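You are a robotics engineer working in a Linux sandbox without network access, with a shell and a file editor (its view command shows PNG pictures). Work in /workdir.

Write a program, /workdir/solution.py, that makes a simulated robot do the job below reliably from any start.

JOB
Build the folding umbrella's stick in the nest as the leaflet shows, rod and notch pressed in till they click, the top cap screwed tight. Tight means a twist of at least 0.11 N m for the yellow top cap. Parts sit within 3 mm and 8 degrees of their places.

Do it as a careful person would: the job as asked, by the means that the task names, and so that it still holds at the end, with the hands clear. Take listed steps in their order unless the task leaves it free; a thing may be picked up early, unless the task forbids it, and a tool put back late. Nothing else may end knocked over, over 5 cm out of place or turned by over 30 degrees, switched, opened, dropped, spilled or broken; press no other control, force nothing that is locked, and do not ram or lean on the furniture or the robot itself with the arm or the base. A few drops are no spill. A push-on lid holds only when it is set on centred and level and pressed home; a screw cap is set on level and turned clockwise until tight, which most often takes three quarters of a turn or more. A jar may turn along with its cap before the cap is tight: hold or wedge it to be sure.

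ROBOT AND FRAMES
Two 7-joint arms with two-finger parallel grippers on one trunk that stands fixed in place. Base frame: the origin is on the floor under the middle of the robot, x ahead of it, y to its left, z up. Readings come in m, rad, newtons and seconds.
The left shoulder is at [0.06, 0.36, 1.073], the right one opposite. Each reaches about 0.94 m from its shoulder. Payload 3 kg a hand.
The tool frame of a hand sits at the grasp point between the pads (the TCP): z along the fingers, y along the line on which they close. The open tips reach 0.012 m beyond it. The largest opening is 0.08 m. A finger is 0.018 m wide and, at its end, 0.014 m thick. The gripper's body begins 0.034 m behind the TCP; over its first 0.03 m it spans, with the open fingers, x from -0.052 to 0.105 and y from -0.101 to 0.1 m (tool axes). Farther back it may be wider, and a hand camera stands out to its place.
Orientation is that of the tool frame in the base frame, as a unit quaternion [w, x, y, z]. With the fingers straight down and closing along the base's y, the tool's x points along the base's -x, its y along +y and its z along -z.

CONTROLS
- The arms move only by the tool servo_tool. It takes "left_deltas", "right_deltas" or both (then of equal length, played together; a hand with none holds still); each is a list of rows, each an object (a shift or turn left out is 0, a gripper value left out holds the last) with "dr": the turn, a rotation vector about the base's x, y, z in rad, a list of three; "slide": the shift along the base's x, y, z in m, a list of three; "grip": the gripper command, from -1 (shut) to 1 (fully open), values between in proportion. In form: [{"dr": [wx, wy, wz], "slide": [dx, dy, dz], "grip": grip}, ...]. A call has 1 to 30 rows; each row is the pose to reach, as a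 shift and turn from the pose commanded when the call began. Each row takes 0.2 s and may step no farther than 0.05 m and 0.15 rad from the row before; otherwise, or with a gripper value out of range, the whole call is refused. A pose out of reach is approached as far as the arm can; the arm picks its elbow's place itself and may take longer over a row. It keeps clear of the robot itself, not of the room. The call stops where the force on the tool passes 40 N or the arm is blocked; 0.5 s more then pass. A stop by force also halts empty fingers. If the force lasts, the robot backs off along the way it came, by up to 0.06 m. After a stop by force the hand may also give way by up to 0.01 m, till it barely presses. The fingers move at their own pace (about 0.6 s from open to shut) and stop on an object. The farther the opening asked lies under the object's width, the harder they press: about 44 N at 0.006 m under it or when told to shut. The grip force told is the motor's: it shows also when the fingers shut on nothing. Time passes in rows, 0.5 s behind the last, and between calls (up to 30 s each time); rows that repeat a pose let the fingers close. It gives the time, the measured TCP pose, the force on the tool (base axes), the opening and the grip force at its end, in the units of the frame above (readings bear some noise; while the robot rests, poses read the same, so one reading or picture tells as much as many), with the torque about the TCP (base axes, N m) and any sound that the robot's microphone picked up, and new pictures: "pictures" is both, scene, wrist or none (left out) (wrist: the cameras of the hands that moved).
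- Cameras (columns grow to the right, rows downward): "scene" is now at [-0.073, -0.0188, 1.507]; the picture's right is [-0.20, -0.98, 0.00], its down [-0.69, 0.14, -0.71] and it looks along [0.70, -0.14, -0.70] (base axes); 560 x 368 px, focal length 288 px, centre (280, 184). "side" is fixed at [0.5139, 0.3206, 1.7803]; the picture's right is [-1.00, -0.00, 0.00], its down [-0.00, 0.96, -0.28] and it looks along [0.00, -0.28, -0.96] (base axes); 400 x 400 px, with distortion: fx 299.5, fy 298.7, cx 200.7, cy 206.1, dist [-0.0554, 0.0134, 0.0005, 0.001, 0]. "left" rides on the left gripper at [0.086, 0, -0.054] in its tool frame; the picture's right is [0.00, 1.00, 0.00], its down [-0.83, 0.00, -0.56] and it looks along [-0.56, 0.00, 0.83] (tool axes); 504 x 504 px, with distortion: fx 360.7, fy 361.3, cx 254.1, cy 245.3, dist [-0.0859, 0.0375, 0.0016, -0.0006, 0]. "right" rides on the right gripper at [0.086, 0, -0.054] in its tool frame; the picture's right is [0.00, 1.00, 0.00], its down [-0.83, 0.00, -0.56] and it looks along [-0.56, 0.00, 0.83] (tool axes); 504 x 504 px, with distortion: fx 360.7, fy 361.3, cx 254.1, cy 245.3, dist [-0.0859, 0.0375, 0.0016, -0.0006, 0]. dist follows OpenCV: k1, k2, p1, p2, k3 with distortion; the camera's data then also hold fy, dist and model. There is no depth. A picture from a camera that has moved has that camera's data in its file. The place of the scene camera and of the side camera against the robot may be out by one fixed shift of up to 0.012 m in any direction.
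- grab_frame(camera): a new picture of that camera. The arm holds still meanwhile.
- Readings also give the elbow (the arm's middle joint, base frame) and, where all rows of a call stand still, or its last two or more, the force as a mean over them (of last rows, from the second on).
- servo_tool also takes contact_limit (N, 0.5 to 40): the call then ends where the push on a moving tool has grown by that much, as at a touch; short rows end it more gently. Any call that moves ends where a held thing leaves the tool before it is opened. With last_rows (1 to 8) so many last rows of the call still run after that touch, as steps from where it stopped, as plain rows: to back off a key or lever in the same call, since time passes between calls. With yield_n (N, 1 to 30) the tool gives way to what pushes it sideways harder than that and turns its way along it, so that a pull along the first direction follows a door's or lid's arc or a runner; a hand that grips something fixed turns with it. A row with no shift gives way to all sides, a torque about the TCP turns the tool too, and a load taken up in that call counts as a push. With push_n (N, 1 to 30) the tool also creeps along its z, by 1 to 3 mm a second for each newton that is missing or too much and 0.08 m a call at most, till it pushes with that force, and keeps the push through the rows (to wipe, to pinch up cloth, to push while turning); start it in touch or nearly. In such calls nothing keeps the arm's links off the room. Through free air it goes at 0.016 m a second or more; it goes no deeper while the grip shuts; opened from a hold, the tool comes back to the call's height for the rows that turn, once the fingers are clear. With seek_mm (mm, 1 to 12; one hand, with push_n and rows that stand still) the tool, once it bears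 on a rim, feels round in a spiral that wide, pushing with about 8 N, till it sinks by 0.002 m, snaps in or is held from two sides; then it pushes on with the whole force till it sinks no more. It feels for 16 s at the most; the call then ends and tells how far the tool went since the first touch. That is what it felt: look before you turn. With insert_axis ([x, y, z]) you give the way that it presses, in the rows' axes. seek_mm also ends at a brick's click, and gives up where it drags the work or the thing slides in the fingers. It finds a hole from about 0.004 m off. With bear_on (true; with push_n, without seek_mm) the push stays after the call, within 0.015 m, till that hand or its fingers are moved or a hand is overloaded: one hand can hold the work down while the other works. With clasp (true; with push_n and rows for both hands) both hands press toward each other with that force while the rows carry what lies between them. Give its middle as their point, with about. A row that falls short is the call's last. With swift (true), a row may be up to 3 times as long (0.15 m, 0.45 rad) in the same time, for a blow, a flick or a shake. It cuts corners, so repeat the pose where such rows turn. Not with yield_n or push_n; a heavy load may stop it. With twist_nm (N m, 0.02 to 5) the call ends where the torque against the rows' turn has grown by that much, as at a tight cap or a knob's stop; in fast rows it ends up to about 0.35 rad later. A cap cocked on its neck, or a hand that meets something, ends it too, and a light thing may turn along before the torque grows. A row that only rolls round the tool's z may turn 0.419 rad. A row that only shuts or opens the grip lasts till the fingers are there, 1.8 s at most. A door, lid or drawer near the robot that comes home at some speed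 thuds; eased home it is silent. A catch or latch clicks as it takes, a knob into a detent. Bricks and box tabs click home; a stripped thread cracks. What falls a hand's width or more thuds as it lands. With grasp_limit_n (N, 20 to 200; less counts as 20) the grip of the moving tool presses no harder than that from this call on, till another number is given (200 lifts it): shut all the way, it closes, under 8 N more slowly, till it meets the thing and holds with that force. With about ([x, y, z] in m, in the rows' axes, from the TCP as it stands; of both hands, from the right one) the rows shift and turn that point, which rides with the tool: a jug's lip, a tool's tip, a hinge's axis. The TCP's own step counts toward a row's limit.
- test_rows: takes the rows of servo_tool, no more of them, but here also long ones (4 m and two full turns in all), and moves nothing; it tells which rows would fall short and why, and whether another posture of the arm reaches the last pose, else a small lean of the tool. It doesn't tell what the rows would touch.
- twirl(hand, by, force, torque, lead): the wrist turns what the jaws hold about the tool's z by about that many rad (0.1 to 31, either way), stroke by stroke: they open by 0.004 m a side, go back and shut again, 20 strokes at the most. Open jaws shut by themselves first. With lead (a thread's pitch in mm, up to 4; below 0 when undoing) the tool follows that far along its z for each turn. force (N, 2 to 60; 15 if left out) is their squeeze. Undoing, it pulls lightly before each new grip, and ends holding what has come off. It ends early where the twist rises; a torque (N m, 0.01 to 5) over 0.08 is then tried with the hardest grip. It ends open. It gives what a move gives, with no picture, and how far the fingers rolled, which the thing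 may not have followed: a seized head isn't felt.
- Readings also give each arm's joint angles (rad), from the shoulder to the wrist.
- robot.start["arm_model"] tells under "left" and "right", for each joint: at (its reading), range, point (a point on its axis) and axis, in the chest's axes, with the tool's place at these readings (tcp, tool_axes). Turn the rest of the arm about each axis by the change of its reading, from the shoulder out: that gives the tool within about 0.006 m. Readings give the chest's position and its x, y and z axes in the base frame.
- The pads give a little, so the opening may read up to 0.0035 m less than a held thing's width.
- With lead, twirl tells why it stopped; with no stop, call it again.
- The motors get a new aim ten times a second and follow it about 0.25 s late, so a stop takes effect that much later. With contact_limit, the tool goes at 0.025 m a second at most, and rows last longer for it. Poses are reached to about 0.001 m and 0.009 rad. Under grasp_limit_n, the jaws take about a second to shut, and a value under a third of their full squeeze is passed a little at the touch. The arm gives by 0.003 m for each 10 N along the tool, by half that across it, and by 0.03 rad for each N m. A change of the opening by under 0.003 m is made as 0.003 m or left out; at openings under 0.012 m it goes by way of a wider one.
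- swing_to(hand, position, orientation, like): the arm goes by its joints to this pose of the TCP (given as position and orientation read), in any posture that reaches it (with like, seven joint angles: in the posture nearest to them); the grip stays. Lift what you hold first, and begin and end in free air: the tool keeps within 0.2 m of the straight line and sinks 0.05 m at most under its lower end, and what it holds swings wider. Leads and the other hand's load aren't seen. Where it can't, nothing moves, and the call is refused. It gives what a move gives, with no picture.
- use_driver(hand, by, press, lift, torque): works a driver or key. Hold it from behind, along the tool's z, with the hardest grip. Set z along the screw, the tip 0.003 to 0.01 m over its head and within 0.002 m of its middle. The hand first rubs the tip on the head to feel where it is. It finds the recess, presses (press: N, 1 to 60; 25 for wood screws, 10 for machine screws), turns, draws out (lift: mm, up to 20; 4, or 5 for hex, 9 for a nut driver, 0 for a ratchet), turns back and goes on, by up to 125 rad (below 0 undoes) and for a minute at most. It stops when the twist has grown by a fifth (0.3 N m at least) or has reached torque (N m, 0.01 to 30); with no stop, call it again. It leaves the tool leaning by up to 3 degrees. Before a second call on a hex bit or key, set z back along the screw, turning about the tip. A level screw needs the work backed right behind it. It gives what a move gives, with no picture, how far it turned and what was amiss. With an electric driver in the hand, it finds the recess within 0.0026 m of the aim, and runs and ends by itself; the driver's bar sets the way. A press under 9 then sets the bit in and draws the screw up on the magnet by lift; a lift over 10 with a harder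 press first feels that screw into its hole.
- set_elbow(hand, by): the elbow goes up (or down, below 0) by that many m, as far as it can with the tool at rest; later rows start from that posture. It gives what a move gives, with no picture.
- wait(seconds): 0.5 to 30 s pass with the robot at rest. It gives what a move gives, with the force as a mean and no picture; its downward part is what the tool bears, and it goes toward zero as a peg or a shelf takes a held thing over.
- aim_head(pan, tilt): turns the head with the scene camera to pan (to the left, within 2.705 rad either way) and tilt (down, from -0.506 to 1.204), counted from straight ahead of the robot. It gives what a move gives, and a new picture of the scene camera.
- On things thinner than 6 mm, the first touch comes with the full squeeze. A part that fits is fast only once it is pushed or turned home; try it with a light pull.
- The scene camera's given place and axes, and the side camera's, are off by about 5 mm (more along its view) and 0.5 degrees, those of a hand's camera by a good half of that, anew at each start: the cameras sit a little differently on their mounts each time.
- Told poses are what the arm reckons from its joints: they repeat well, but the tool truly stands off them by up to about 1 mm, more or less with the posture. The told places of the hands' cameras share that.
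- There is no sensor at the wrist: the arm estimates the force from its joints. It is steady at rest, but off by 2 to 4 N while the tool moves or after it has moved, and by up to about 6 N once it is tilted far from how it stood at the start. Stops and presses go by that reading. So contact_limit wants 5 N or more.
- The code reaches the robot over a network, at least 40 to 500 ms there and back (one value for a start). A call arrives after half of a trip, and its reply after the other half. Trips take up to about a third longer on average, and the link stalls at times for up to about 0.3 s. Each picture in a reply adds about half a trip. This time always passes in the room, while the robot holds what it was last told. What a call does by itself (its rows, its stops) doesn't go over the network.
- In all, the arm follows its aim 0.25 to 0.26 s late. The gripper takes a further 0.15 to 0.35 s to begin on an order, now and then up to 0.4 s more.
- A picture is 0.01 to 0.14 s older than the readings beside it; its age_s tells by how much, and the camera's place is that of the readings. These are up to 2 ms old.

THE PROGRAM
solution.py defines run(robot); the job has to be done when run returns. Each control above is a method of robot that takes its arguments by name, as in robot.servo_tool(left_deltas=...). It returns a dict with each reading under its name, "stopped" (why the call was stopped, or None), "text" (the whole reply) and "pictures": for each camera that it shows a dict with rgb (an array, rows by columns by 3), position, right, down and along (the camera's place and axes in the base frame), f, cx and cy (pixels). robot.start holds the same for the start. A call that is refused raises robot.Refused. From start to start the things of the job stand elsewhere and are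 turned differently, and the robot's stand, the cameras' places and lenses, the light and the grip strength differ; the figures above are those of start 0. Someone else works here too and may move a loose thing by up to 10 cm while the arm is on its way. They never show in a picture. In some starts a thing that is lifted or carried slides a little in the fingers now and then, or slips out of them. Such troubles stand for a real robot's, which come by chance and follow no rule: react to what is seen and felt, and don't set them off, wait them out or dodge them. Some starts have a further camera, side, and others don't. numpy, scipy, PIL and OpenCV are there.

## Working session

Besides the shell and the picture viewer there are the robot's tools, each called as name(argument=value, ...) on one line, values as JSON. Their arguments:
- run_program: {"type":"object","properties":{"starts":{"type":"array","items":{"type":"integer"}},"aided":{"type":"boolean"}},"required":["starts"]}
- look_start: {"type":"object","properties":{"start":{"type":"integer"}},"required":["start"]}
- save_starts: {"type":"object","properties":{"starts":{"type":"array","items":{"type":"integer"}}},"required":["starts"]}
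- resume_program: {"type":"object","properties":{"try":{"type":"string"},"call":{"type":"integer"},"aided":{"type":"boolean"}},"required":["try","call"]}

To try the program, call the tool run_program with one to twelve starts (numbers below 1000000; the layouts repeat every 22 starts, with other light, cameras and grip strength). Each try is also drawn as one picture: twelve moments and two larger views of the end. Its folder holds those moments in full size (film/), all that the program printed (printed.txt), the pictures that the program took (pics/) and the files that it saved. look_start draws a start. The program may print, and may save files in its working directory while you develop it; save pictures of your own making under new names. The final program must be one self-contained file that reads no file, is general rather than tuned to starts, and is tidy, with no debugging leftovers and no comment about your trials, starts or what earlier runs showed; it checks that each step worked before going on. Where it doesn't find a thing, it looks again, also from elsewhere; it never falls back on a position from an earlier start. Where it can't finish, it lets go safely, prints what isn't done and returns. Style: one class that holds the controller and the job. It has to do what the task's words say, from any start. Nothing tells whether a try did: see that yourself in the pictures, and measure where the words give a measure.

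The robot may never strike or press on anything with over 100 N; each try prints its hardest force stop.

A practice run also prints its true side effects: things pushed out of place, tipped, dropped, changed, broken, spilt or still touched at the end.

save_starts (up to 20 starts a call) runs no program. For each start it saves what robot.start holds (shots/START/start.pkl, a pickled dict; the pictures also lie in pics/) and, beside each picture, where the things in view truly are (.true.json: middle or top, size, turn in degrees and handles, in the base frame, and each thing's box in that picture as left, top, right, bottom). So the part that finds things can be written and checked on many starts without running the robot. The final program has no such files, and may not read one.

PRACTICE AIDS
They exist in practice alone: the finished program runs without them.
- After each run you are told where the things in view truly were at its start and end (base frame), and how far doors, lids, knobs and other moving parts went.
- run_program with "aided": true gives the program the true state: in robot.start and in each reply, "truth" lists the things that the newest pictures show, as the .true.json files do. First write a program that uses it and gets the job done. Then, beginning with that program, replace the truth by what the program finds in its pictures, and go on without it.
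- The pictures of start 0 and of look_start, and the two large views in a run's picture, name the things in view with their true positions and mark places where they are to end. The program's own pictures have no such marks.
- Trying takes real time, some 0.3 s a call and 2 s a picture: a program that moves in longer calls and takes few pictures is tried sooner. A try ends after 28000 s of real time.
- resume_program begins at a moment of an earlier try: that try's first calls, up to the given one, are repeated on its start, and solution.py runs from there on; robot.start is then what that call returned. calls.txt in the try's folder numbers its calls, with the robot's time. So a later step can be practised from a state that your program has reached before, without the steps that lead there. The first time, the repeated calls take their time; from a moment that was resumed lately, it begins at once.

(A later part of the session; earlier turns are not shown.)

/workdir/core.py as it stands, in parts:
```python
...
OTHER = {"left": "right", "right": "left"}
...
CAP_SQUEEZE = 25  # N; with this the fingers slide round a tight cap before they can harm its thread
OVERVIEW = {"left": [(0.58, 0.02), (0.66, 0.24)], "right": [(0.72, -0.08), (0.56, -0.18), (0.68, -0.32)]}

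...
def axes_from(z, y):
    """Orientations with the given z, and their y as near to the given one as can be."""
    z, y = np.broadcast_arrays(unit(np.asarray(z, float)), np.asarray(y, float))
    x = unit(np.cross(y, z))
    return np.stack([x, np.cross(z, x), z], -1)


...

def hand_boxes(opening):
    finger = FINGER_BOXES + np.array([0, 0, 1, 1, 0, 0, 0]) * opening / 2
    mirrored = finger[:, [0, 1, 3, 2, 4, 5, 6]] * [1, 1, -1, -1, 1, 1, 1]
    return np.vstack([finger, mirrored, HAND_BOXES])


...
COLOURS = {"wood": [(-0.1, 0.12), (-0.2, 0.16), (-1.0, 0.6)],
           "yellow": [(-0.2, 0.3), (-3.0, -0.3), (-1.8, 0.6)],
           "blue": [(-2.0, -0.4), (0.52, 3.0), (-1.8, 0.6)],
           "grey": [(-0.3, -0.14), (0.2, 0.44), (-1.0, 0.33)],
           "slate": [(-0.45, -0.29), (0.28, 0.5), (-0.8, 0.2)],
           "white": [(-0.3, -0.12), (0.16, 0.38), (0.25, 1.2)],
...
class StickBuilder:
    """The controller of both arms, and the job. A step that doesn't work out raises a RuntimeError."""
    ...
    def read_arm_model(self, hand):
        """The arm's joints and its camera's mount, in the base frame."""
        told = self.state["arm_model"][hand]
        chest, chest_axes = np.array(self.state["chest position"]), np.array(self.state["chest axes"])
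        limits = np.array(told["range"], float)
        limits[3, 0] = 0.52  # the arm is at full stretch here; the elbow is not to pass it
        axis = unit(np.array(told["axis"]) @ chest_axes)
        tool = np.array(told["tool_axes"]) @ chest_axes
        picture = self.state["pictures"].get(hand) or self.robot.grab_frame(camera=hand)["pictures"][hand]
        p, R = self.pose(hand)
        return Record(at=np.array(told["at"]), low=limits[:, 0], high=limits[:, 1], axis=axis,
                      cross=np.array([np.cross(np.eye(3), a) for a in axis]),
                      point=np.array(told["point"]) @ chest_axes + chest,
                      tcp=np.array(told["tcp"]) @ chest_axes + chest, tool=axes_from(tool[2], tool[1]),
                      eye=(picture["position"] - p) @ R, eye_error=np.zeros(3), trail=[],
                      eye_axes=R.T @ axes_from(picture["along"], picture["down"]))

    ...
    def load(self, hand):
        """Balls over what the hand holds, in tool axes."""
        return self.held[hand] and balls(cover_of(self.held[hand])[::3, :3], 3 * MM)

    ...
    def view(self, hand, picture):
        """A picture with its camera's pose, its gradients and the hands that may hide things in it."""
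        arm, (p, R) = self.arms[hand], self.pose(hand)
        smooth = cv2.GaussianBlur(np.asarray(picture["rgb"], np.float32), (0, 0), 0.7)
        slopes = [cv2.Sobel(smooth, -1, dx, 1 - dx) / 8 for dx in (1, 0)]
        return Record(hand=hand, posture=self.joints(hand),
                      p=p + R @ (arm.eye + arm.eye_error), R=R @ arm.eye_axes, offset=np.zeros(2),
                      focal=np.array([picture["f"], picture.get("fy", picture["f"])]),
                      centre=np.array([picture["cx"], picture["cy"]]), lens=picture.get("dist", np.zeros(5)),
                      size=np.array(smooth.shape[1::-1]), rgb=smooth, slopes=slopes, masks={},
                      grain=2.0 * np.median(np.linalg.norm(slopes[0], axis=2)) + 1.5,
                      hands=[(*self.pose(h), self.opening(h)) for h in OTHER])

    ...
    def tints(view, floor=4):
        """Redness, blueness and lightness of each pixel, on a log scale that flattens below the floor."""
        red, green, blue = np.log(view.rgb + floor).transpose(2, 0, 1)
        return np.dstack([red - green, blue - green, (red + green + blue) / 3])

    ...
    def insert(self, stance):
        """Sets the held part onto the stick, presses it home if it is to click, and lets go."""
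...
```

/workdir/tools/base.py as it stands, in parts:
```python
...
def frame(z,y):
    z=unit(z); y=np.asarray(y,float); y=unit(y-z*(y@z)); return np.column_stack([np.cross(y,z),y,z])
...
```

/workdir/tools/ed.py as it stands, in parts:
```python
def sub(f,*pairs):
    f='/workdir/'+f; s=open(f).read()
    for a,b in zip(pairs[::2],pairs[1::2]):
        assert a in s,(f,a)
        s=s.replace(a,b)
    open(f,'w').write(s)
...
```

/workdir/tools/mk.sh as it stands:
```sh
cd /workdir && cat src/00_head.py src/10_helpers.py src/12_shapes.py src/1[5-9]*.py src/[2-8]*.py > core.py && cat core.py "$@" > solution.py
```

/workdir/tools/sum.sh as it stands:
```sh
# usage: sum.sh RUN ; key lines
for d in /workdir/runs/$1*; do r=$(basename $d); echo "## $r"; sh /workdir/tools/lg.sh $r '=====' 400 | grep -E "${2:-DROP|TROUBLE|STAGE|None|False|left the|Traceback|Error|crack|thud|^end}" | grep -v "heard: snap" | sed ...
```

View /workdir/v/a.png

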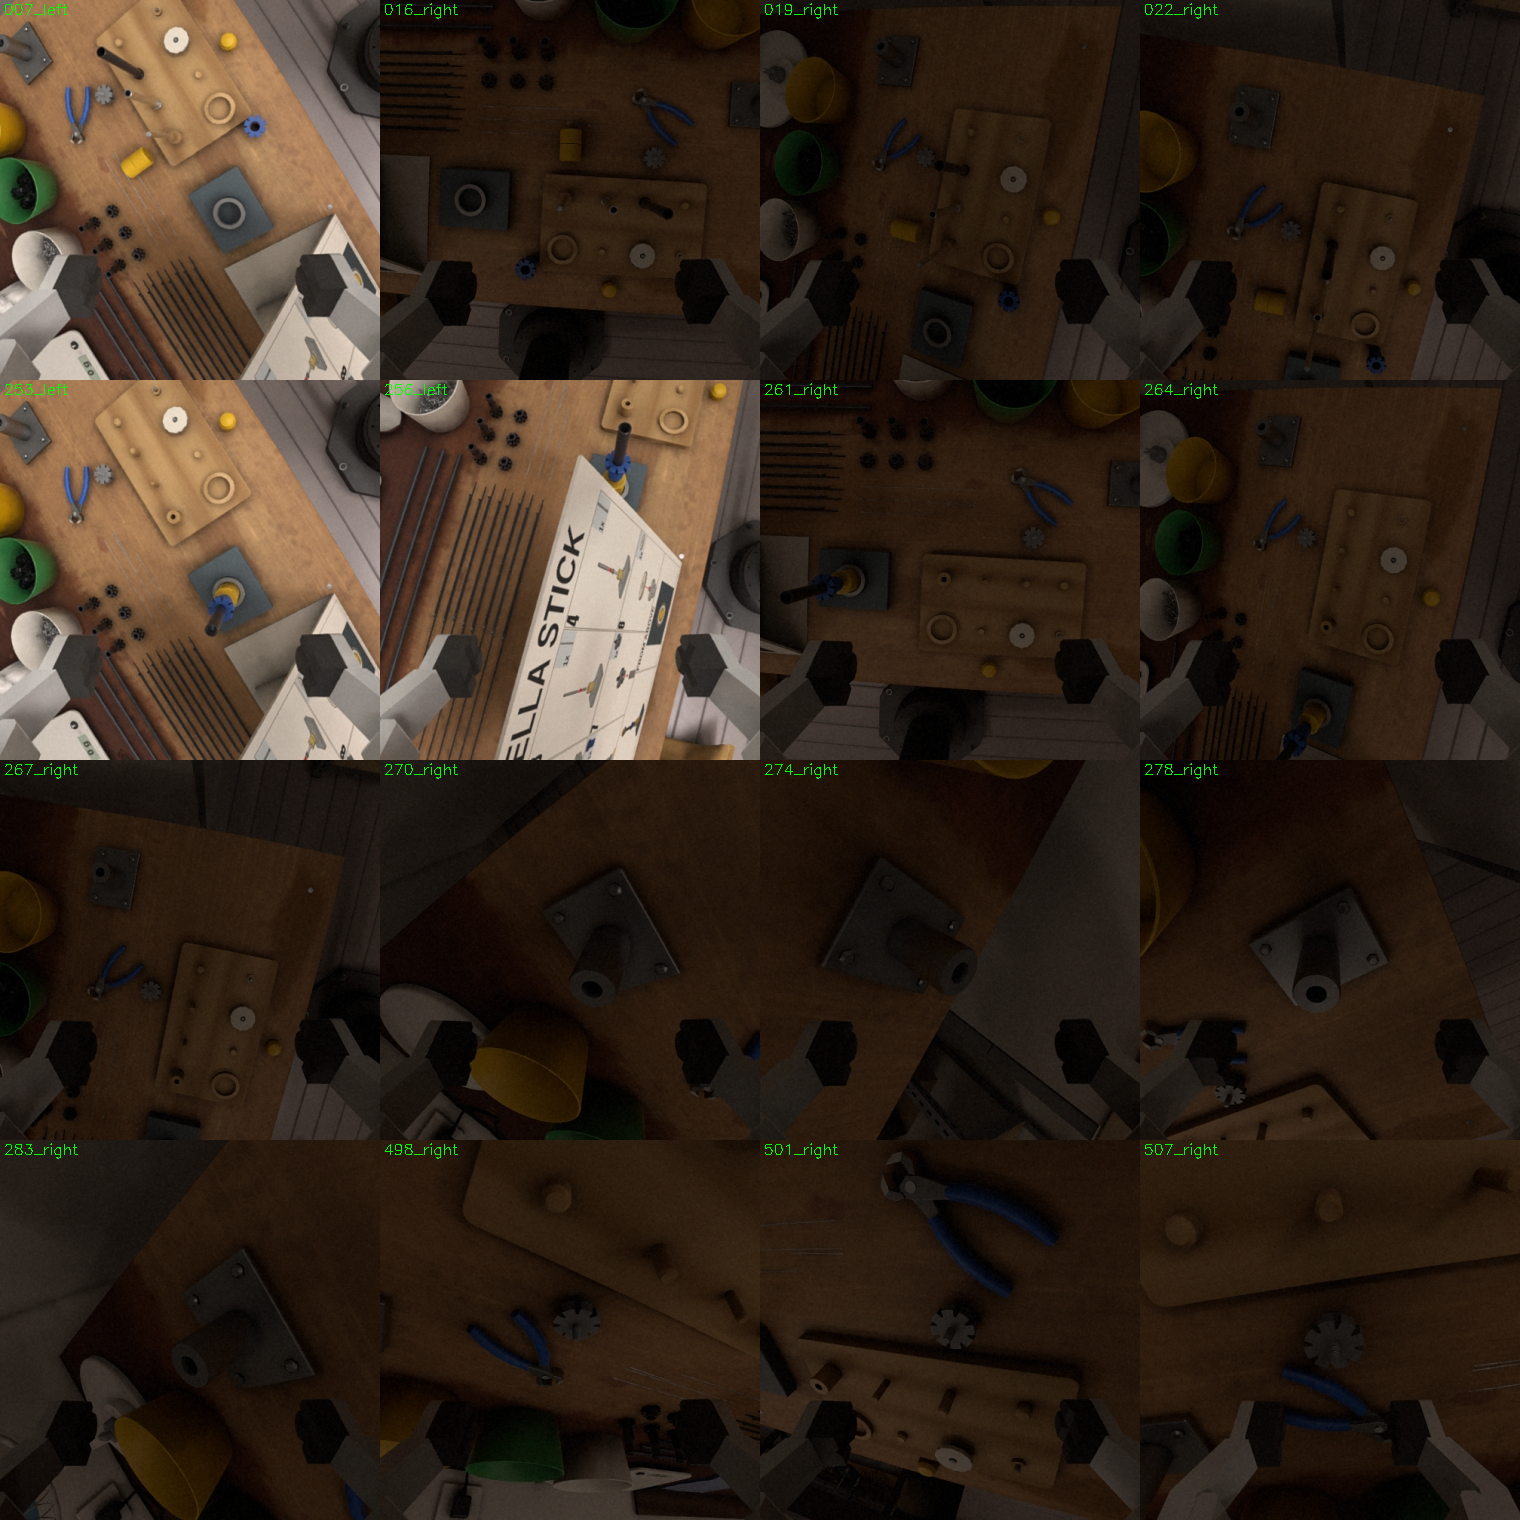

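```bash
cd /workdir; ls shots | tr '\n' ' '; python3 - <<'EOF'
import cv2,numpy as np
np.set_printoptions(precision=2,suppress=True)
def px(k,u,v,r=3):
    im=cv2.imread(f'runs/032_start24/pics/{k}.png')[:,:,::-1].astype(float); u,v=int(u*504/380),int(v*504/380)
    p=im[v-r:v+r+1,u-r:u+r+1].reshape(-1,3); return p.mean(0),p.std(0)
def t(c,f): l=np.log(c+f); return np.array([l[0]-l[1],l[2]-l[1],l.mean()])
for k,n,w in (('007_left',(104,95),(120,130)),('016_right',(274,158),(230,130)),('019_right',(166,158),(190,90)),('022_right',(150,230),(130,170)),('507_right',(205,205),(100,220))):
    a,sa=px(k,*n); b,sb=px(k,*w); print(k,a,sa,b,sb,[t(a,f)-t(b,f) for f in (4,1,0)])
EOF
```

```text
0 1 10 11 12 13 14 15 16 17 18 19 2 20 21 22 23 3 4 44 5 6 7 8 9 007_left [124.73 120.94 118.18] [9.99 9.57 9.32] [165.04 121.24  82.73] [2.81 3.05 2.36] [array([-0.27,  0.35,  0.02]), array([-0.28,  0.36,  0.02]), array([-0.28,  0.36,  0.02])]
016_right [30.67 26.65 23.59] [5.96 5.71 5.71] [41.51 25.1  12.47] [2.09 2.2  2.44] [array([-0.32,  0.46,  0.1 ]), array([-0.35,  0.54,  0.12]), array([-0.36,  0.58,  0.13])]
019_right [28.84 25.45 22.2 ] [3.5  3.12 3.36] [44.78 27.71 14.27] [2.39 2.12 2.42] [array([-0.32,  0.44, -0.04]), array([-0.35,  0.5 , -0.03]), array([-0.35,  0.53, -0.03])]
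022_right [25.16 21.31 18.35] [5.05 4.88 4.83] [44.8  28.47 14.84] [2.06 2.18 2.13] [array([-0.27,  0.42, -0.2 ]), array([-0.28,  0.48, -0.21]), array([-0.29,  0.5 , -0.22])]
507_right [25.08 21.49 19.04] [2.27 2.02 2.  ] [37.2  22.53 10.65] [1.56 1.51 1.8 ] [array([-0.31,  0.49,  0.02]), array([-0.34,  0.59,  0.04]), array([-0.35,  0.63,  0.05])]
```

save_starts(starts=[500,501,502,503,504,505,506,507,508,509,510,511,512,513,514,515,516,517,518,519])

```text
shots/500: start.pkl, pics/000_scene.true.json, pics/000_right.true.json, pics/000_left.true.json, pics/000_side.true.json
shots/501: start.pkl, pics/000_scene.true.json, pics/000_right.true.json, pics/000_left.true.json, pics/000_side.true.json
shots/502: start.pkl, pics/000_scene.true.json, pics/000_right.true.json, pics/000_left.true.json, pics/000_side.true.json
shots/503: start.pkl, pics/000_scene.true.json, pics/000_right.true.json, pics/000_left.true.json, pics/000_side.true.json
shots/504: start.pkl, pics/000_scene.true.json, pics/000_right.true.json, pics/000_left.true.json, pics/000_side.true.json
shots/505: start.pkl, pics/000_scene.true.json, pics/000_right.true.json, pics/000_left.true.json, pics/000_side.true.json
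shots/506: start.pkl, pics/000_scene.true.json, pics/000_right.true.json, pics/000_left.true.json, pics/000_side.true.json
shots/507: start.pkl, pics/000_scene.true.json, pics/000_right.true.json, pics/000_left.true.json, pics/000_side.true.json
shots/508: start.pkl, pics/000_scene.true.json, pics/000_right.true.json, pics/000_left.true.json, pics/000_side.true.json
shots/509: start.pkl, pics/000_scene.true.json, pics/000_right.true.json, pics/000_left.true.json, pics/000_side.true.json
shots/510: start.pkl, pics/000_scene.true.json, pics/000_right.true.json, pics/000_left.true.json, pics/000_side.true.json
shots/511: start.pkl, pics/000_scene.true.json, pics/000_right.true.json, pics/000_left.true.json, pics/000_side.true.json
shots/512: start.pkl, pics/000_scene.true.json, pics/000_right.true.json, pics/000_left.true.json, pics/000_side.true.json
shots/513: start.pkl, pics/000_scene.true.json, pics/000_right.true.json, pics/000_left.true.json, pics/000_side.true.json
shots/514: start.pkl, pics/000_scene.true.json, pics/000_right.true.json, pics/000_left.true.json, pics/000_side.true.json
shots/515: start.pkl, pics/000_scene.true.json, pics/000_right.true.json, pics/000_left.true.json, pics/000_side.true.json
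shots/516: start.pkl, pics/000_scene.true.json, pics/000_right.true.json, pics/000_left.true.json, pics/000_side.true.json
shots/517: start.pkl, pics/000_scene.true.json, pics/000_right.true.json, pics/000_left.true.json, pics/000_side.true.json
shots/518: start.pkl, pics/000_scene.true.json, pics/000_right.true.json, pics/000_left.true.json, pics/000_side.true.json
shots/519: start.pkl, pics/000_scene.true.json, pics/000_right.true.json, pics/000_left.true.json, pics/000_side.true.json
```

```bash
cd /workdir; cat > /tmp/s.py <<'EOF'
import pickle,glob,cv2,numpy as np,json
np.set_printoptions(precision=2,suppress=True,linewidth=200)
rows=[]
for f in glob.glob('shots/*/start.pkl'):
    s=pickle.load(open(f,'rb')); n=int(f.split('/')[1])
    for h in ('left','right'):
        im=np.asarray(s['pictures'][h]['rgb']); rows.append((np.median(im),n,h,im))
rows.sort(key=lambda r:r[0])
print([(int(r[0]),r[1],r[2][0]) for r in rows])
ims=[]
for r in rows[:12]+rows[-8:]:
    im=cv2.resize(r[3],(300,300),interpolation=cv2.INTER_AREA)[:,:,::-1].copy(); cv2.putText(im,f'{r[1]} {r[2]} {r[0]}',(3,14),0,.5,(0,255,0),1); ims.append(im)
cv2.imwrite('v/a.png',np.vstack([np.hstack(ims[i:i+5]) for i in range(0,20,5)]))
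EOF
python3 /tmp/s.py
```

```text
[(81, 5, 'r'), (83, 13, 'r'), (85, 507, 'r'), (85, 503, 'l'), (86, 1, 'r'), (87, 19, 'r'), (88, 5, 'l'), (89, 514, 'r'), (90, 9, 'r'), (91, 9, 'l'), (92, 3, 'r'), (92, 2, 'r'), (92, 11, 'r'), (92, 10, 'r'), (93, 507, 'l'), (93, 511, 'l'), (93, 503, 'r'), (94, 8, 'r'), (94, 14, 'r'), (94, 15, 'r'), (95, 3, 'l'), (95, 512, 'l'), (96, 500, 'r'), (96, 22, 'r'), (96, 509, 'r'), (97, 514, 'l'), (97, 516, 'r'), (97, 510, 'r'), (97, 4, 'l'), (98, 515, 'r'), (98, 519, 'r'), (98, 511, 'r'), (98, 508, 'l'), (98, 508, 'r'), (99, 504, 'r'), (99, 14, 'l'), (99, 513, 'r'), (100, 516, 'l'), (100, 510, 'l'), (100, 513, 'l'), (101, 17, 'l'), (101, 19, 'l'), (101, 518, 'r'), (101, 1, 'l'), (102, 23, 'r'), (102, 501, 'r'), (102, 22, 'l'), (102, 18, 'r'), (103, 12, 'r'), (103, 509, 'l'), (104, 21, 'r'), (104, 20, 'l'), (104, 10, 'l'), (104, 518, 'l'), (105, 0, 'r'), (106, 23, 'l'), (106, 44, 'r'), (107, 500, 'l'), (107, 11, 'l'), (107, 13, 'l'), (108, 504, 'l'), (108, 517, 'l'), (108, 505, 'r'), (109, 501, 'l'), (109, 7, 'r'), (109, 16, 'r'), (110, 512, 'r'), (111, 519, 'l'), (111, 506, 'r'), (111, 6, 'r'), (112, 6, 'l'), (113, 2, 'l'), (113, 12, 'l'), (113, 16, 'l'), (114, 8, 'l'), (114, 0, 'l'), (114, 4, 'r'), (115, 502, 'r'), (115, 517, 'r'), (117, 17, 'r'), (119, 515, 'l'), (120, 502, 'l'), (121, 506, 'l'), (122, 20, 'r'), (122, 18, 'l'), (122, 15, 'l'), (124, 7, 'l'), (132, 21, 'l'), (133, 44, 'l'), (153, 505, 'l')]
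```

View /workdir/v/a.png

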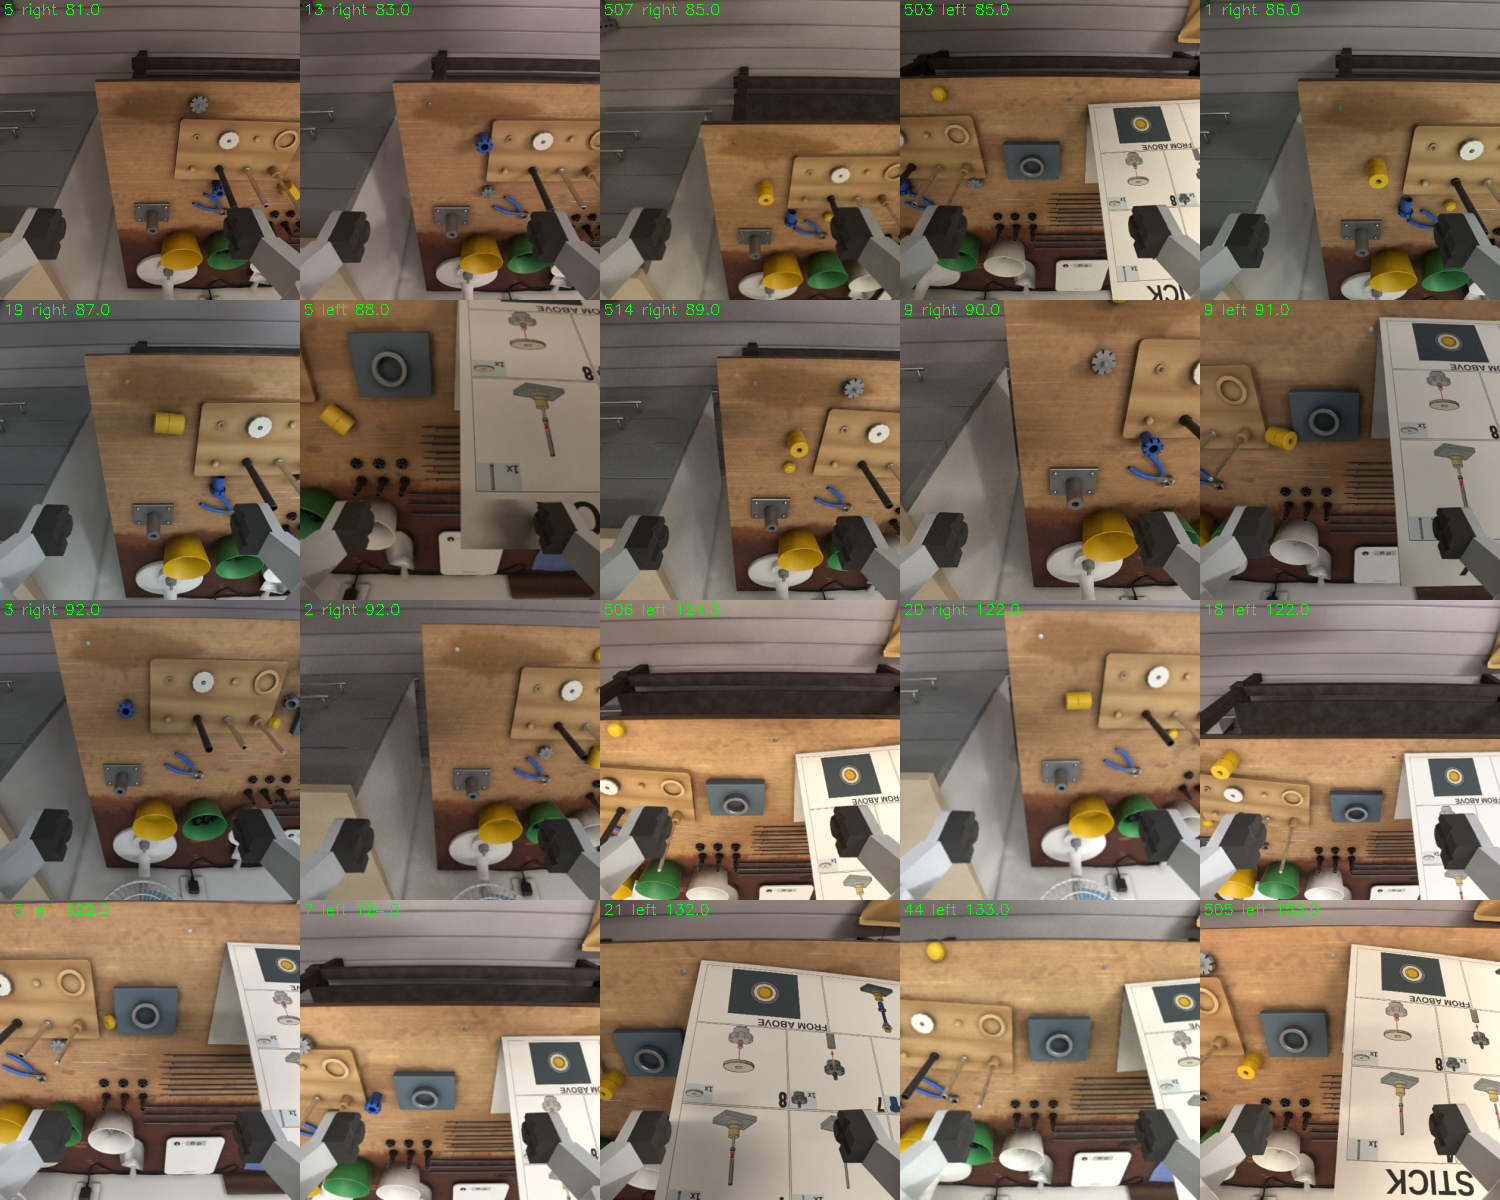

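```bash
cd /workdir; python3 - <<'EOF'
import cv2,glob,numpy as np
for r in sorted(glob.glob('runs/0[23]*')):
    o=[]
    for h in ('left','right'):
        fs=sorted(glob.glob(f'{r}/pics/*_{h}.png'))
        if len(fs)<5: continue
        m=[int(np.median(cv2.imread(f))) for f in fs[:3]+fs[3::4]]
        o.append((m[0],min(m),int(np.median(m)),max(m)))
    if o and r[5:8]>='024': print(r[5:],o)
ims=[cv2.imread(f'runs/032_start24/pics/000_{h}.png') for h in ('left','right')]
cv2.imwrite('v/a.png',np.hstack(ims))
EOF
cat runs/032_start24/pics/016_right.json | head -c 900
```

```text
024_start13 [(107, 70, 94, 146), (83, 79, 94, 164)]
024_start16 [(113, 74, 99, 149), (109, 84, 115, 157)]
025_start1 [(101, 64, 84, 101), (86, 74, 87, 139)]
025_start15 [(122, 98, 115, 146), (94, 73, 96, 153)]
025_start3 [(95, 82, 95, 141), (92, 62, 80, 106)]
025_start6 [(112, 87, 98, 135), (111, 88, 108, 157)]
026_start14 [(99, 97, 108, 143), (94, 83, 99, 184)]
026_start2 [(113, 63, 96, 149), (92, 67, 80, 143)]
026_start4 [(97, 64, 81, 130), (114, 94, 113, 158)]
026_start9 [(91, 64, 76, 140), (90, 74, 95, 175)]
030_start12 [(113, 73, 109, 152), (103, 56, 97, 113)]
030_start17 [(101, 68, 86, 104), (117, 89, 105, 132)]
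030_start19 [(101, 90, 101, 108), (87, 78, 87, 107)]
030_start20 [(104, 90, 102, 148), (122, 108, 127, 208)]
030_start5 [(88, 53, 84, 108), (81, 60, 75, 90)]
030_start7 [(124, 88, 111, 158), (109, 76, 104, 123)]
031_start0 [(114, 97, 119, 136), (105, 82, 92, 116)]
031_start18 [(122, 103, 136, 170), (102, 94, 102, 141)]
031_start20 [(104, 87, 101, 125), (122, 107, 126, 199)]
031_start21 [(132, 61, 80, 132), (104, 90, 106, 172)]
032_start22 [(102, 87, 96, 108), (96, 73, 85, 126)]
032_start23 [(106, 64, 81, 107), (102, 85, 102, 145)]
032_start24 [(146, 75, 101, 154), (25, 18, 22, 44)]
032_start25 [(99, 76, 93, 116), (109, 77, 99, 116)]
032_start26 [(112, 69, 95, 128), (102, 87, 104, 135)]
032_start27 [(112, 68, 112, 147), (90, 73, 87, 136)]
{"position": [0.7215, -0.0799, 1.1406], "right": [0.0629, -0.9975, -0.0348], "down": [-0.997, -0.0643, 0.044], "along": [-0.0461, 0.032, -0.9985], "f": 360.7, "cx": 254.1, "cy": 245.3, "fy": 361.3, "dist": [-0.0859, 0.0375, 0.0016, -0.0006, 0], "model": "radial", "age_s": 0.044}
```

View /workdir/v/a.png

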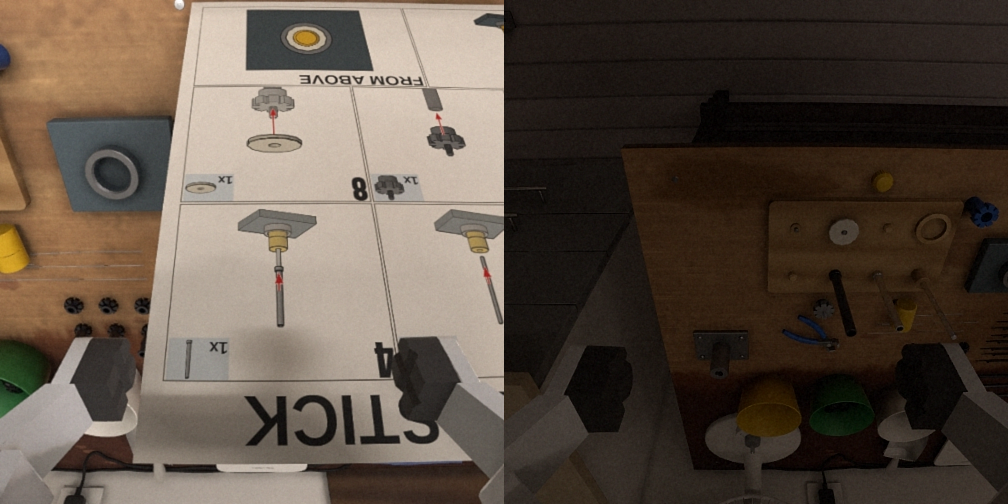

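save_starts(starts=[520,521,522,523,524,525,526,527,528,529,530,531,532,533,534,535,536,537,538,539])

```text
shots/520: start.pkl, pics/000_scene.true.json, pics/000_right.true.json, pics/000_left.true.json, pics/000_side.true.json
shots/521: start.pkl, pics/000_scene.true.json, pics/000_right.true.json, pics/000_left.true.json, pics/000_side.true.json
shots/522: start.pkl, pics/000_scene.true.json, pics/000_right.true.json, pics/000_left.true.json, pics/000_side.true.json
shots/523: start.pkl, pics/000_scene.true.json, pics/000_right.true.json, pics/000_left.true.json, pics/000_side.true.json
shots/524: start.pkl, pics/000_scene.true.json, pics/000_right.true.json, pics/000_left.true.json, pics/000_side.true.json
shots/525: start.pkl, pics/000_scene.true.json, pics/000_right.true.json, pics/000_left.true.json, pics/000_side.true.json
shots/526: start.pkl, pics/000_scene.true.json, pics/000_right.true.json, pics/000_left.true.json, pics/000_side.true.json
shots/527: start.pkl, pics/000_scene.true.json, pics/000_right.true.json, pics/000_left.true.json, pics/000_side.true.json
shots/528: start.pkl, pics/000_scene.true.json, pics/000_right.true.json, pics/000_left.true.json, pics/000_side.true.json
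shots/529: start.pkl, pics/000_scene.true.json, pics/000_right.true.json, pics/000_left.true.json, pics/000_side.true.json
shots/530: start.pkl, pics/000_scene.true.json, pics/000_right.true.json, pics/000_left.true.json, pics/000_side.true.json
shots/531: start.pkl, pics/000_scene.true.json, pics/000_right.true.json, pics/000_left.true.json, pics/000_side.true.json
shots/532: start.pkl, pics/000_scene.true.json, pics/000_right.true.json, pics/000_left.true.json, pics/000_side.true.json
shots/533: start.pkl, pics/000_scene.true.json, pics/000_right.true.json, pics/000_left.true.json, pics/000_side.true.json
shots/534: start.pkl, pics/000_scene.true.json, pics/000_right.true.json, pics/000_left.true.json, pics/000_side.true.json
shots/535: start.pkl, pics/000_scene.true.json, pics/000_right.true.json, pics/000_left.true.json, pics/000_side.true.json
shots/536: start.pkl, pics/000_scene.true.json, pics/000_right.true.json, pics/000_left.true.json, pics/000_side.true.json
shots/537: start.pkl, pics/000_scene.true.json, pics/000_right.true.json, pics/000_left.true.json, pics/000_side.true.json
shots/538: start.pkl, pics/000_scene.true.json, pics/000_right.true.json, pics/000_left.true.json, pics/000_side.true.json
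shots/539: start.pkl, pics/000_scene.true.json, pics/000_right.true.json, pics/000_left.true.json, pics/000_side.true.json
```

save_starts(starts=[540,541,542,543,544,545,546,547,548,549,550,551,552,553,554,555,556,557,558,559])

```text
shots/540: start.pkl, pics/000_scene.true.json, pics/000_right.true.json, pics/000_left.true.json, pics/000_side.true.json
shots/541: start.pkl, pics/000_scene.true.json, pics/000_right.true.json, pics/000_left.true.json, pics/000_side.true.json
shots/542: start.pkl, pics/000_scene.true.json, pics/000_right.true.json, pics/000_left.true.json, pics/000_side.true.json
shots/543: start.pkl, pics/000_scene.true.json, pics/000_right.true.json, pics/000_left.true.json, pics/000_side.true.json
shots/544: start.pkl, pics/000_scene.true.json, pics/000_right.true.json, pics/000_left.true.json, pics/000_side.true.json
shots/545: start.pkl, pics/000_scene.true.json, pics/000_right.true.json, pics/000_left.true.json, pics/000_side.true.json
shots/546: start.pkl, pics/000_scene.true.json, pics/000_right.true.json, pics/000_left.true.json, pics/000_side.true.json
shots/547: start.pkl, pics/000_scene.true.json, pics/000_right.true.json, pics/000_left.true.json, pics/000_side.true.json
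shots/548: start.pkl, pics/000_scene.true.json, pics/000_right.true.json, pics/000_left.true.json, pics/000_side.true.json
shots/549: start.pkl, pics/000_scene.true.json, pics/000_right.true.json, pics/000_left.true.json, pics/000_side.true.json
shots/550: start.pkl, pics/000_scene.true.json, pics/000_right.true.json, pics/000_left.true.json, pics/000_side.true.json
shots/551: start.pkl, pics/000_scene.true.json, pics/000_right.true.json, pics/000_left.true.json, pics/000_side.true.json
shots/552: start.pkl, pics/000_scene.true.json, pics/000_right.true.json, pics/000_left.true.json, pics/000_side.true.json
shots/553: start.pkl, pics/000_scene.true.json, pics/000_right.true.json, pics/000_left.true.json, pics/000_side.true.json
shots/554: start.pkl, pics/000_scene.true.json, pics/000_right.true.json, pics/000_left.true.json, pics/000_side.true.json
shots/555: start.pkl, pics/000_scene.true.json, pics/000_right.true.json, pics/000_left.true.json, pics/000_side.true.json
shots/556: start.pkl, pics/000_scene.true.json, pics/000_right.true.json, pics/000_left.true.json, pics/000_side.true.json
shots/557: start.pkl, pics/000_scene.true.json, pics/000_right.true.json, pics/000_left.true.json, pics/000_side.true.json
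shots/558: start.pkl, pics/000_scene.true.json, pics/000_right.true.json, pics/000_left.true.json, pics/000_side.true.json
shots/559: start.pkl, pics/000_scene.true.json, pics/000_right.true.json, pics/000_left.true.json, pics/000_side.true.json
```

save_starts(starts=[560,561,562,563,564,565,566,567,568,569,570,571,572,573,574,575,576,577,578,579])

```text
shots/560: start.pkl, pics/000_scene.true.json, pics/000_right.true.json, pics/000_left.true.json, pics/000_side.true.json
shots/561: start.pkl, pics/000_scene.true.json, pics/000_right.true.json, pics/000_left.true.json, pics/000_side.true.json
shots/562: start.pkl, pics/000_scene.true.json, pics/000_right.true.json, pics/000_left.true.json, pics/000_side.true.json
shots/563: start.pkl, pics/000_scene.true.json, pics/000_right.true.json, pics/000_left.true.json, pics/000_side.true.json
shots/564: start.pkl, pics/000_scene.true.json, pics/000_right.true.json, pics/000_left.true.json, pics/000_side.true.json
shots/565: start.pkl, pics/000_scene.true.json, pics/000_right.true.json, pics/000_left.true.json, pics/000_side.true.json
shots/566: start.pkl, pics/000_scene.true.json, pics/000_right.true.json, pics/000_left.true.json, pics/000_side.true.json
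shots/567: start.pkl, pics/000_scene.true.json, pics/000_right.true.json, pics/000_left.true.json, pics/000_side.true.json
shots/568: start.pkl, pics/000_scene.true.json, pics/000_right.true.json, pics/000_left.true.json, pics/000_side.true.json
shots/569: start.pkl, pics/000_scene.true.json, pics/000_right.true.json, pics/000_left.true.json, pics/000_side.true.json
shots/570: start.pkl, pics/000_scene.true.json, pics/000_right.true.json, pics/000_left.true.json, pics/000_side.true.json
shots/571: start.pkl, pics/000_scene.true.json, pics/000_right.true.json, pics/000_left.true.json, pics/000_side.true.json
shots/572: start.pkl, pics/000_scene.true.json, pics/000_right.true.json, pics/000_left.true.json, pics/000_side.true.json
shots/573: start.pkl, pics/000_scene.true.json, pics/000_right.true.json, pics/000_left.true.json, pics/000_side.true.json
shots/574: start.pkl, pics/000_scene.true.json, pics/000_right.true.json, pics/000_left.true.json, pics/000_side.true.json
shots/575: start.pkl, pics/000_scene.true.json, pics/000_right.true.json, pics/000_left.true.json, pics/000_side.true.json
shots/576: start.pkl, pics/000_scene.true.json, pics/000_right.true.json, pics/000_left.true.json, pics/000_side.true.json
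shots/577: start.pkl, pics/000_scene.true.json, pics/000_right.true.json, pics/000_left.true.json, pics/000_side.true.json
shots/578: start.pkl, pics/000_scene.true.json, pics/000_right.true.json, pics/000_left.true.json, pics/000_side.true.json
shots/579: start.pkl, pics/000_scene.true.json, pics/000_right.true.json, pics/000_left.true.json, pics/000_side.true.json
```

save_starts(starts=[580,581,582,583,584,585,586,587,588,589,590,591,592,593,594,595,596,597,598,599])

```text
shots/580: start.pkl, pics/000_scene.true.json, pics/000_right.true.json, pics/000_left.true.json, pics/000_side.true.json
shots/581: start.pkl, pics/000_scene.true.json, pics/000_right.true.json, pics/000_left.true.json, pics/000_side.true.json
shots/582: start.pkl, pics/000_scene.true.json, pics/000_right.true.json, pics/000_left.true.json, pics/000_side.true.json
shots/583: start.pkl, pics/000_scene.true.json, pics/000_right.true.json, pics/000_left.true.json, pics/000_side.true.json
shots/584: start.pkl, pics/000_scene.true.json, pics/000_right.true.json, pics/000_left.true.json, pics/000_side.true.json
shots/585: start.pkl, pics/000_scene.true.json, pics/000_right.true.json, pics/000_left.true.json, pics/000_side.true.json
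shots/586: start.pkl, pics/000_scene.true.json, pics/000_right.true.json, pics/000_left.true.json, pics/000_side.true.json
shots/587: start.pkl, pics/000_scene.true.json, pics/000_right.true.json, pics/000_left.true.json, pics/000_side.true.json
shots/588: start.pkl, pics/000_scene.true.json, pics/000_right.true.json, pics/000_left.true.json, pics/000_side.true.json
shots/589: start.pkl, pics/000_scene.true.json, pics/000_right.true.json, pics/000_left.true.json, pics/000_side.true.json
shots/590: start.pkl, pics/000_scene.true.json, pics/000_right.true.json, pics/000_left.true.json, pics/000_side.true.json
shots/591: start.pkl, pics/000_scene.true.json, pics/000_right.true.json, pics/000_left.true.json, pics/000_side.true.json
shots/592: start.pkl, pics/000_scene.true.json, pics/000_right.true.json, pics/000_left.true.json, pics/000_side.true.json
shots/593: start.pkl, pics/000_scene.true.json, pics/000_right.true.json, pics/000_left.true.json, pics/000_side.true.json
shots/594: start.pkl, pics/000_scene.true.json, pics/000_right.true.json, pics/000_left.true.json, pics/000_side.true.json
shots/595: start.pkl, pics/000_scene.true.json, pics/000_right.true.json, pics/000_left.true.json, pics/000_side.true.json
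shots/596: start.pkl, pics/000_scene.true.json, pics/000_right.true.json, pics/000_left.true.json, pics/000_side.true.json
shots/597: start.pkl, pics/000_scene.true.json, pics/000_right.true.json, pics/000_left.true.json, pics/000_side.true.json
shots/598: start.pkl, pics/000_scene.true.json, pics/000_right.true.json, pics/000_left.true.json, pics/000_side.true.json
shots/599: start.pkl, pics/000_scene.true.json, pics/000_right.true.json, pics/000_left.true.json, pics/000_side.true.json
```

```bash
cd /workdir; cat > /tmp/s.py <<'EOF'
import pickle,glob,cv2,numpy as np,json
np.set_printoptions(precision=2,suppress=True,linewidth=200)
rows=[]
for f in glob.glob('shots/*/start.pkl'):
    s=pickle.load(open(f,'rb')); n=int(f.split('/')[1])
    for h in ('left','right'):
        im=np.asarray(s['pictures'][h]['rgb']); g=im.mean(2).astype(np.float32)
        sharp=np.percentile(np.abs(cv2.Laplacian(cv2.GaussianBlur(g,(0,0),1),-1)),99)/np.percentile(np.abs(cv2.Laplacian(cv2.GaussianBlur(g,(0,0),3),-1)),99)
        noise=np.median(np.abs(g-cv2.GaussianBlur(g,(0,0),1.5)))
        rows.append((np.median(im),n,h,im,(im.max(2)>=254).mean(),sharp,noise))
rows.sort(key=lambda r:r[0])
print([(int(r[0]),r[1],r[2][0]) for r in rows[:10]+rows[-10:]])
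sat=sorted(rows,key=lambda r:-r[4]); print('sat',[(round(r[4],2),r[1],r[2][0]) for r in sat[:10]])
bl=sorted(rows,key=lambda r:r[5]); print('blur',[(round(float(r[5]),2),r[1],r[2][0]) for r in bl[:10]+bl[-2:]])
no=sorted(rows,key=lambda r:-r[6]); print('noise',[(round(float(r[6]),2),r[1],r[2][0]) for r in no[:10]+no[-2:]])
ims=[]
for r in rows[:5]+sat[:5]+bl[:3]+no[:2]:
    im=cv2.resize(r[3],(300,300),interpolation=cv2.INTER_AREA)[:,:,::-1].copy(); cv2.putText(im,f'{r[1]} {r[2]} {r[0]}',(3,14),0,.5,(0,255,0),1); ims.append(im)
cv2.imwrite('v/a.png',np.vstack([np.hstack(ims[i:i+5]) for i in range(0,15,5)]))
EOF
python3 /tmp/s.py
```

```text
[(76, 574, 'r'), (77, 571, 'r'), (80, 525, 'r'), (81, 5, 'r'), (81, 521, 'r'), (83, 13, 'r'), (83, 547, 'r'), (84, 535, 'r'), (85, 522, 'r'), (85, 507, 'r'), (131, 537, 'l'), (131, 586, 'l'), (131, 594, 'l'), (132, 21, 'l'), (133, 44, 'l'), (134, 564, 'l'), (135, 568, 'l'), (140, 557, 'l'), (144, 569, 'l'), (153, 505, 'l')]
sat [(np.float64(0.1), 571, 'l'), (np.float64(0.08), 505, 'l'), (np.float64(0.07), 502, 'l'), (np.float64(0.07), 542, 'l'), (np.float64(0.06), 506, 'l'), (np.float64(0.06), 44, 'l'), (np.float64(0.04), 590, 'l'), (np.float64(0.03), 7, 'l'), (np.float64(0.03), 576, 'l'), (np.float64(0.02), 539, 'l')]
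blur [(3.87, 510, 'l'), (3.88, 515, 'l'), (3.98, 562, 'l'), (3.99, 504, 'l'), (3.99, 599, 'r'), (3.99, 541, 'l'), (4.0, 20, 'r'), (4.07, 560, 'l'), (4.11, 502, 'r'), (4.13, 565, 'l'), (6.86, 552, 'l'), (6.9, 583, 'l')]
noise [(2.08, 535, 'l'), (2.07, 542, 'l'), (2.06, 514, 'l'), (1.95, 584, 'l'), (1.95, 540, 'l'), (1.94, 508, 'r'), (1.94, 534, 'r'), (1.93, 543, 'l'), (1.91, 597, 'r'), (1.9, 580, 'l'), (0.68, 580, 'r'), (0.62, 585, 'r')]
```

View /workdir/v/a.png

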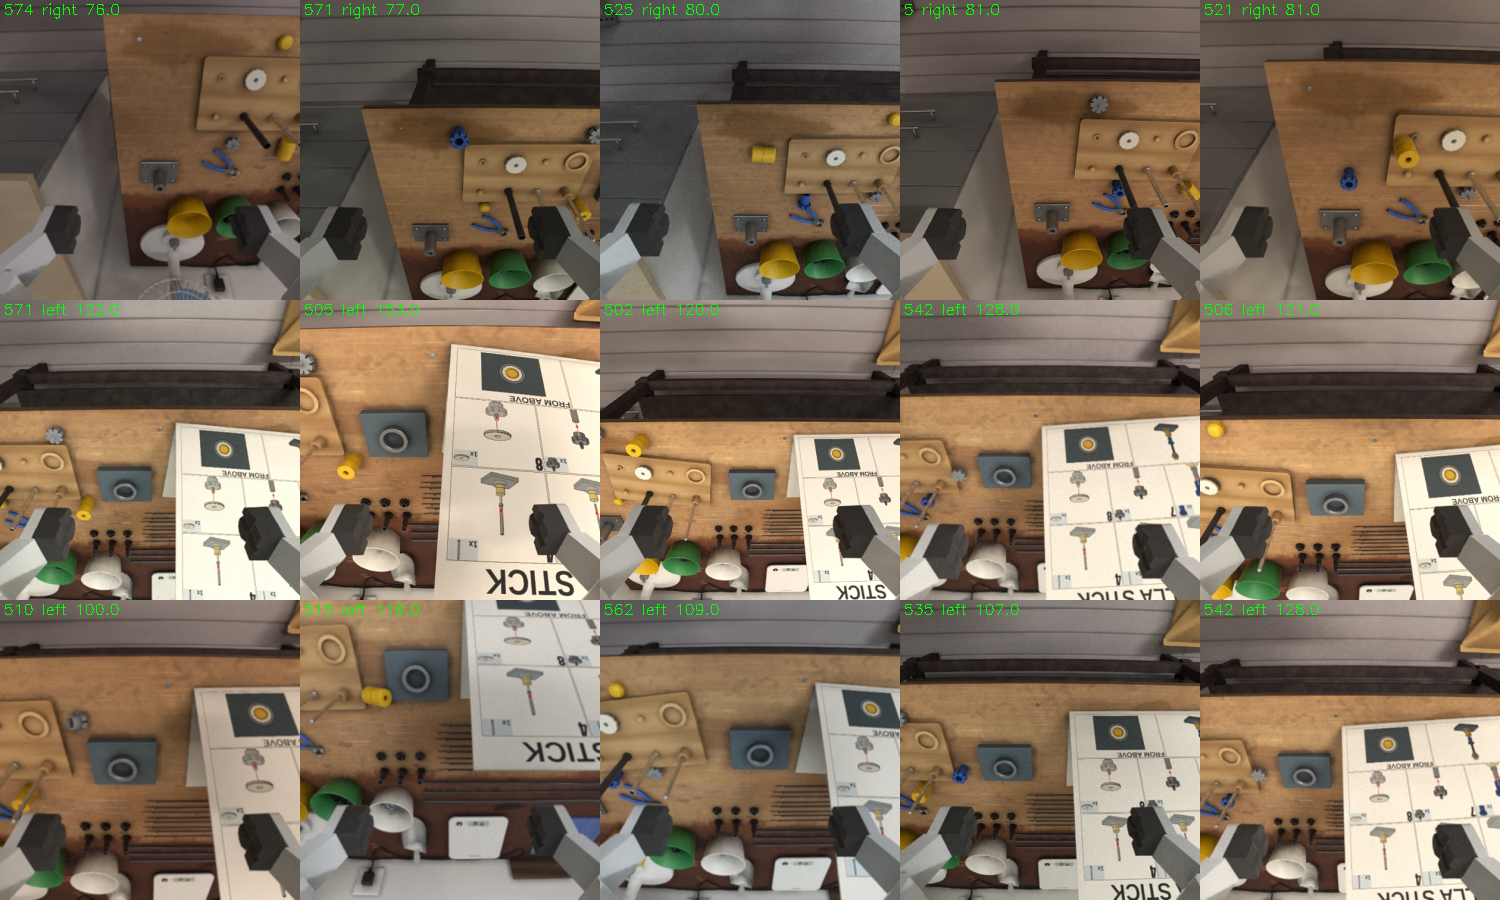

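save_starts(starts=[24])

```text
shots/24: start.pkl, pics/000_scene.true.json, pics/000_right.true.json, pics/000_left.true.json, pics/000_side.true.json
```

```bash
cd /workdir; cat > /tmp/e.py <<'EOF'
import sys; sys.path.insert(0,'/workdir/tools')
from ed import *
sub('src/10_helpers.py',
'''def hand_boxes(opening):''','''def to_light(rgb):
    """The amounts of light that a picture's values stand for (sRGB)."""
    value = np.asarray(rgb, np.float32) / 255
    return np.where(value < 0.04045, value / 12.92, ((value + 0.055) / 1.055) ** 2.4)


def from_light(light):
    return 255 * np.where(light < 0.0031308, 12.92 * light, 1.055 * light ** (1 / 2.4) - 0.055)


def hand_boxes(opening):''')
sub('src/20_arm.py',
'''        """The arm's joints and its camera's mount, in the base frame."""''',
'''        """The arm's joints and its camera's mount, in the base frame, and the gain that a dim camera needs."""''',
'''                      eye_axes=R.T @ axes_from(picture["along"], picture["down"]))''',
'''                      eye_axes=R.T @ axes_from(picture["along"], picture["down"]),
                      gain=max(1.0, USUAL_LIGHT / (float(np.median(to_light(picture["rgb"]))) + 1e-4)))''')
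sub('src/40_see.py',
'''        smooth = cv2.GaussianBlur(np.asarray(picture["rgb"], np.float32), (0, 0), 0.7)
''','''        smooth = from_light(arm.gain * to_light(cv2.GaussianBlur(np.asarray(picture["rgb"], np.float32), (0, 0), 0.7)))
''')
sub('src/00_head.py','''OVERVIEW = {''','''USUAL_LIGHT = 0.1  # the median of a well exposed picture, as a share of white
OVERVIEW = {''')
EOF
python3 /tmp/e.py; sh tools/mk.sh tools/dev.py; awk 'length>120' core.py
python3 - <<'EOF'
import sys; sys.path.insert(0,'/workdir')
from core import *
import pickle
s=pickle.load(open('/workdir/shots/24/start.pkl','rb')); print([np.median(s['pictures'][h]['rgb']) for h in OTHER])
g=USUAL_LIGHT/(np.median(to_light(cv2.imread('/workdir/runs/032_start24/pics/000_right.png')))+1e-4); print(g,from_light(np.float32(.1)))
ims=[]
for k in '016_right 019_right 507_right'.split():
    sm=from_light(float(g)*to_light(cv2.GaussianBlur(cv2.imread(f'/workdir/runs/032_start24/pics/{k}.png')[:,:,::-1].astype(np.float32),(0,0),.7))); print(sm.dtype)
    t=StickBuilder.tints(Record(rgb=sm)); T=t[::4,::4].reshape(-1,3)
    if not ims: w=np.median(T[T[:,0]-T[:,1]>.35],0); w=np.median(T[np.abs(T-w)[:,:2].max(1)<.1],0); print(w)
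    m=np.dstack([cv2.inRange(t-w,*zip(*COLOURS[c])) for c in ('yellow','grey','blue')])
    ims.append(np.vstack([sm.clip(0,255).astype(np.uint8),m]))
cv2.imwrite('/workdir/v/a.png',np.hstack(ims)[:,:,::-1])
EOF
```

```text
[np.float64(146.0), np.float64(25.0)]
10.182037 89.043495
float32
[ 0.35921884 -0.4298339   4.5675526 ]
float32
float32
```

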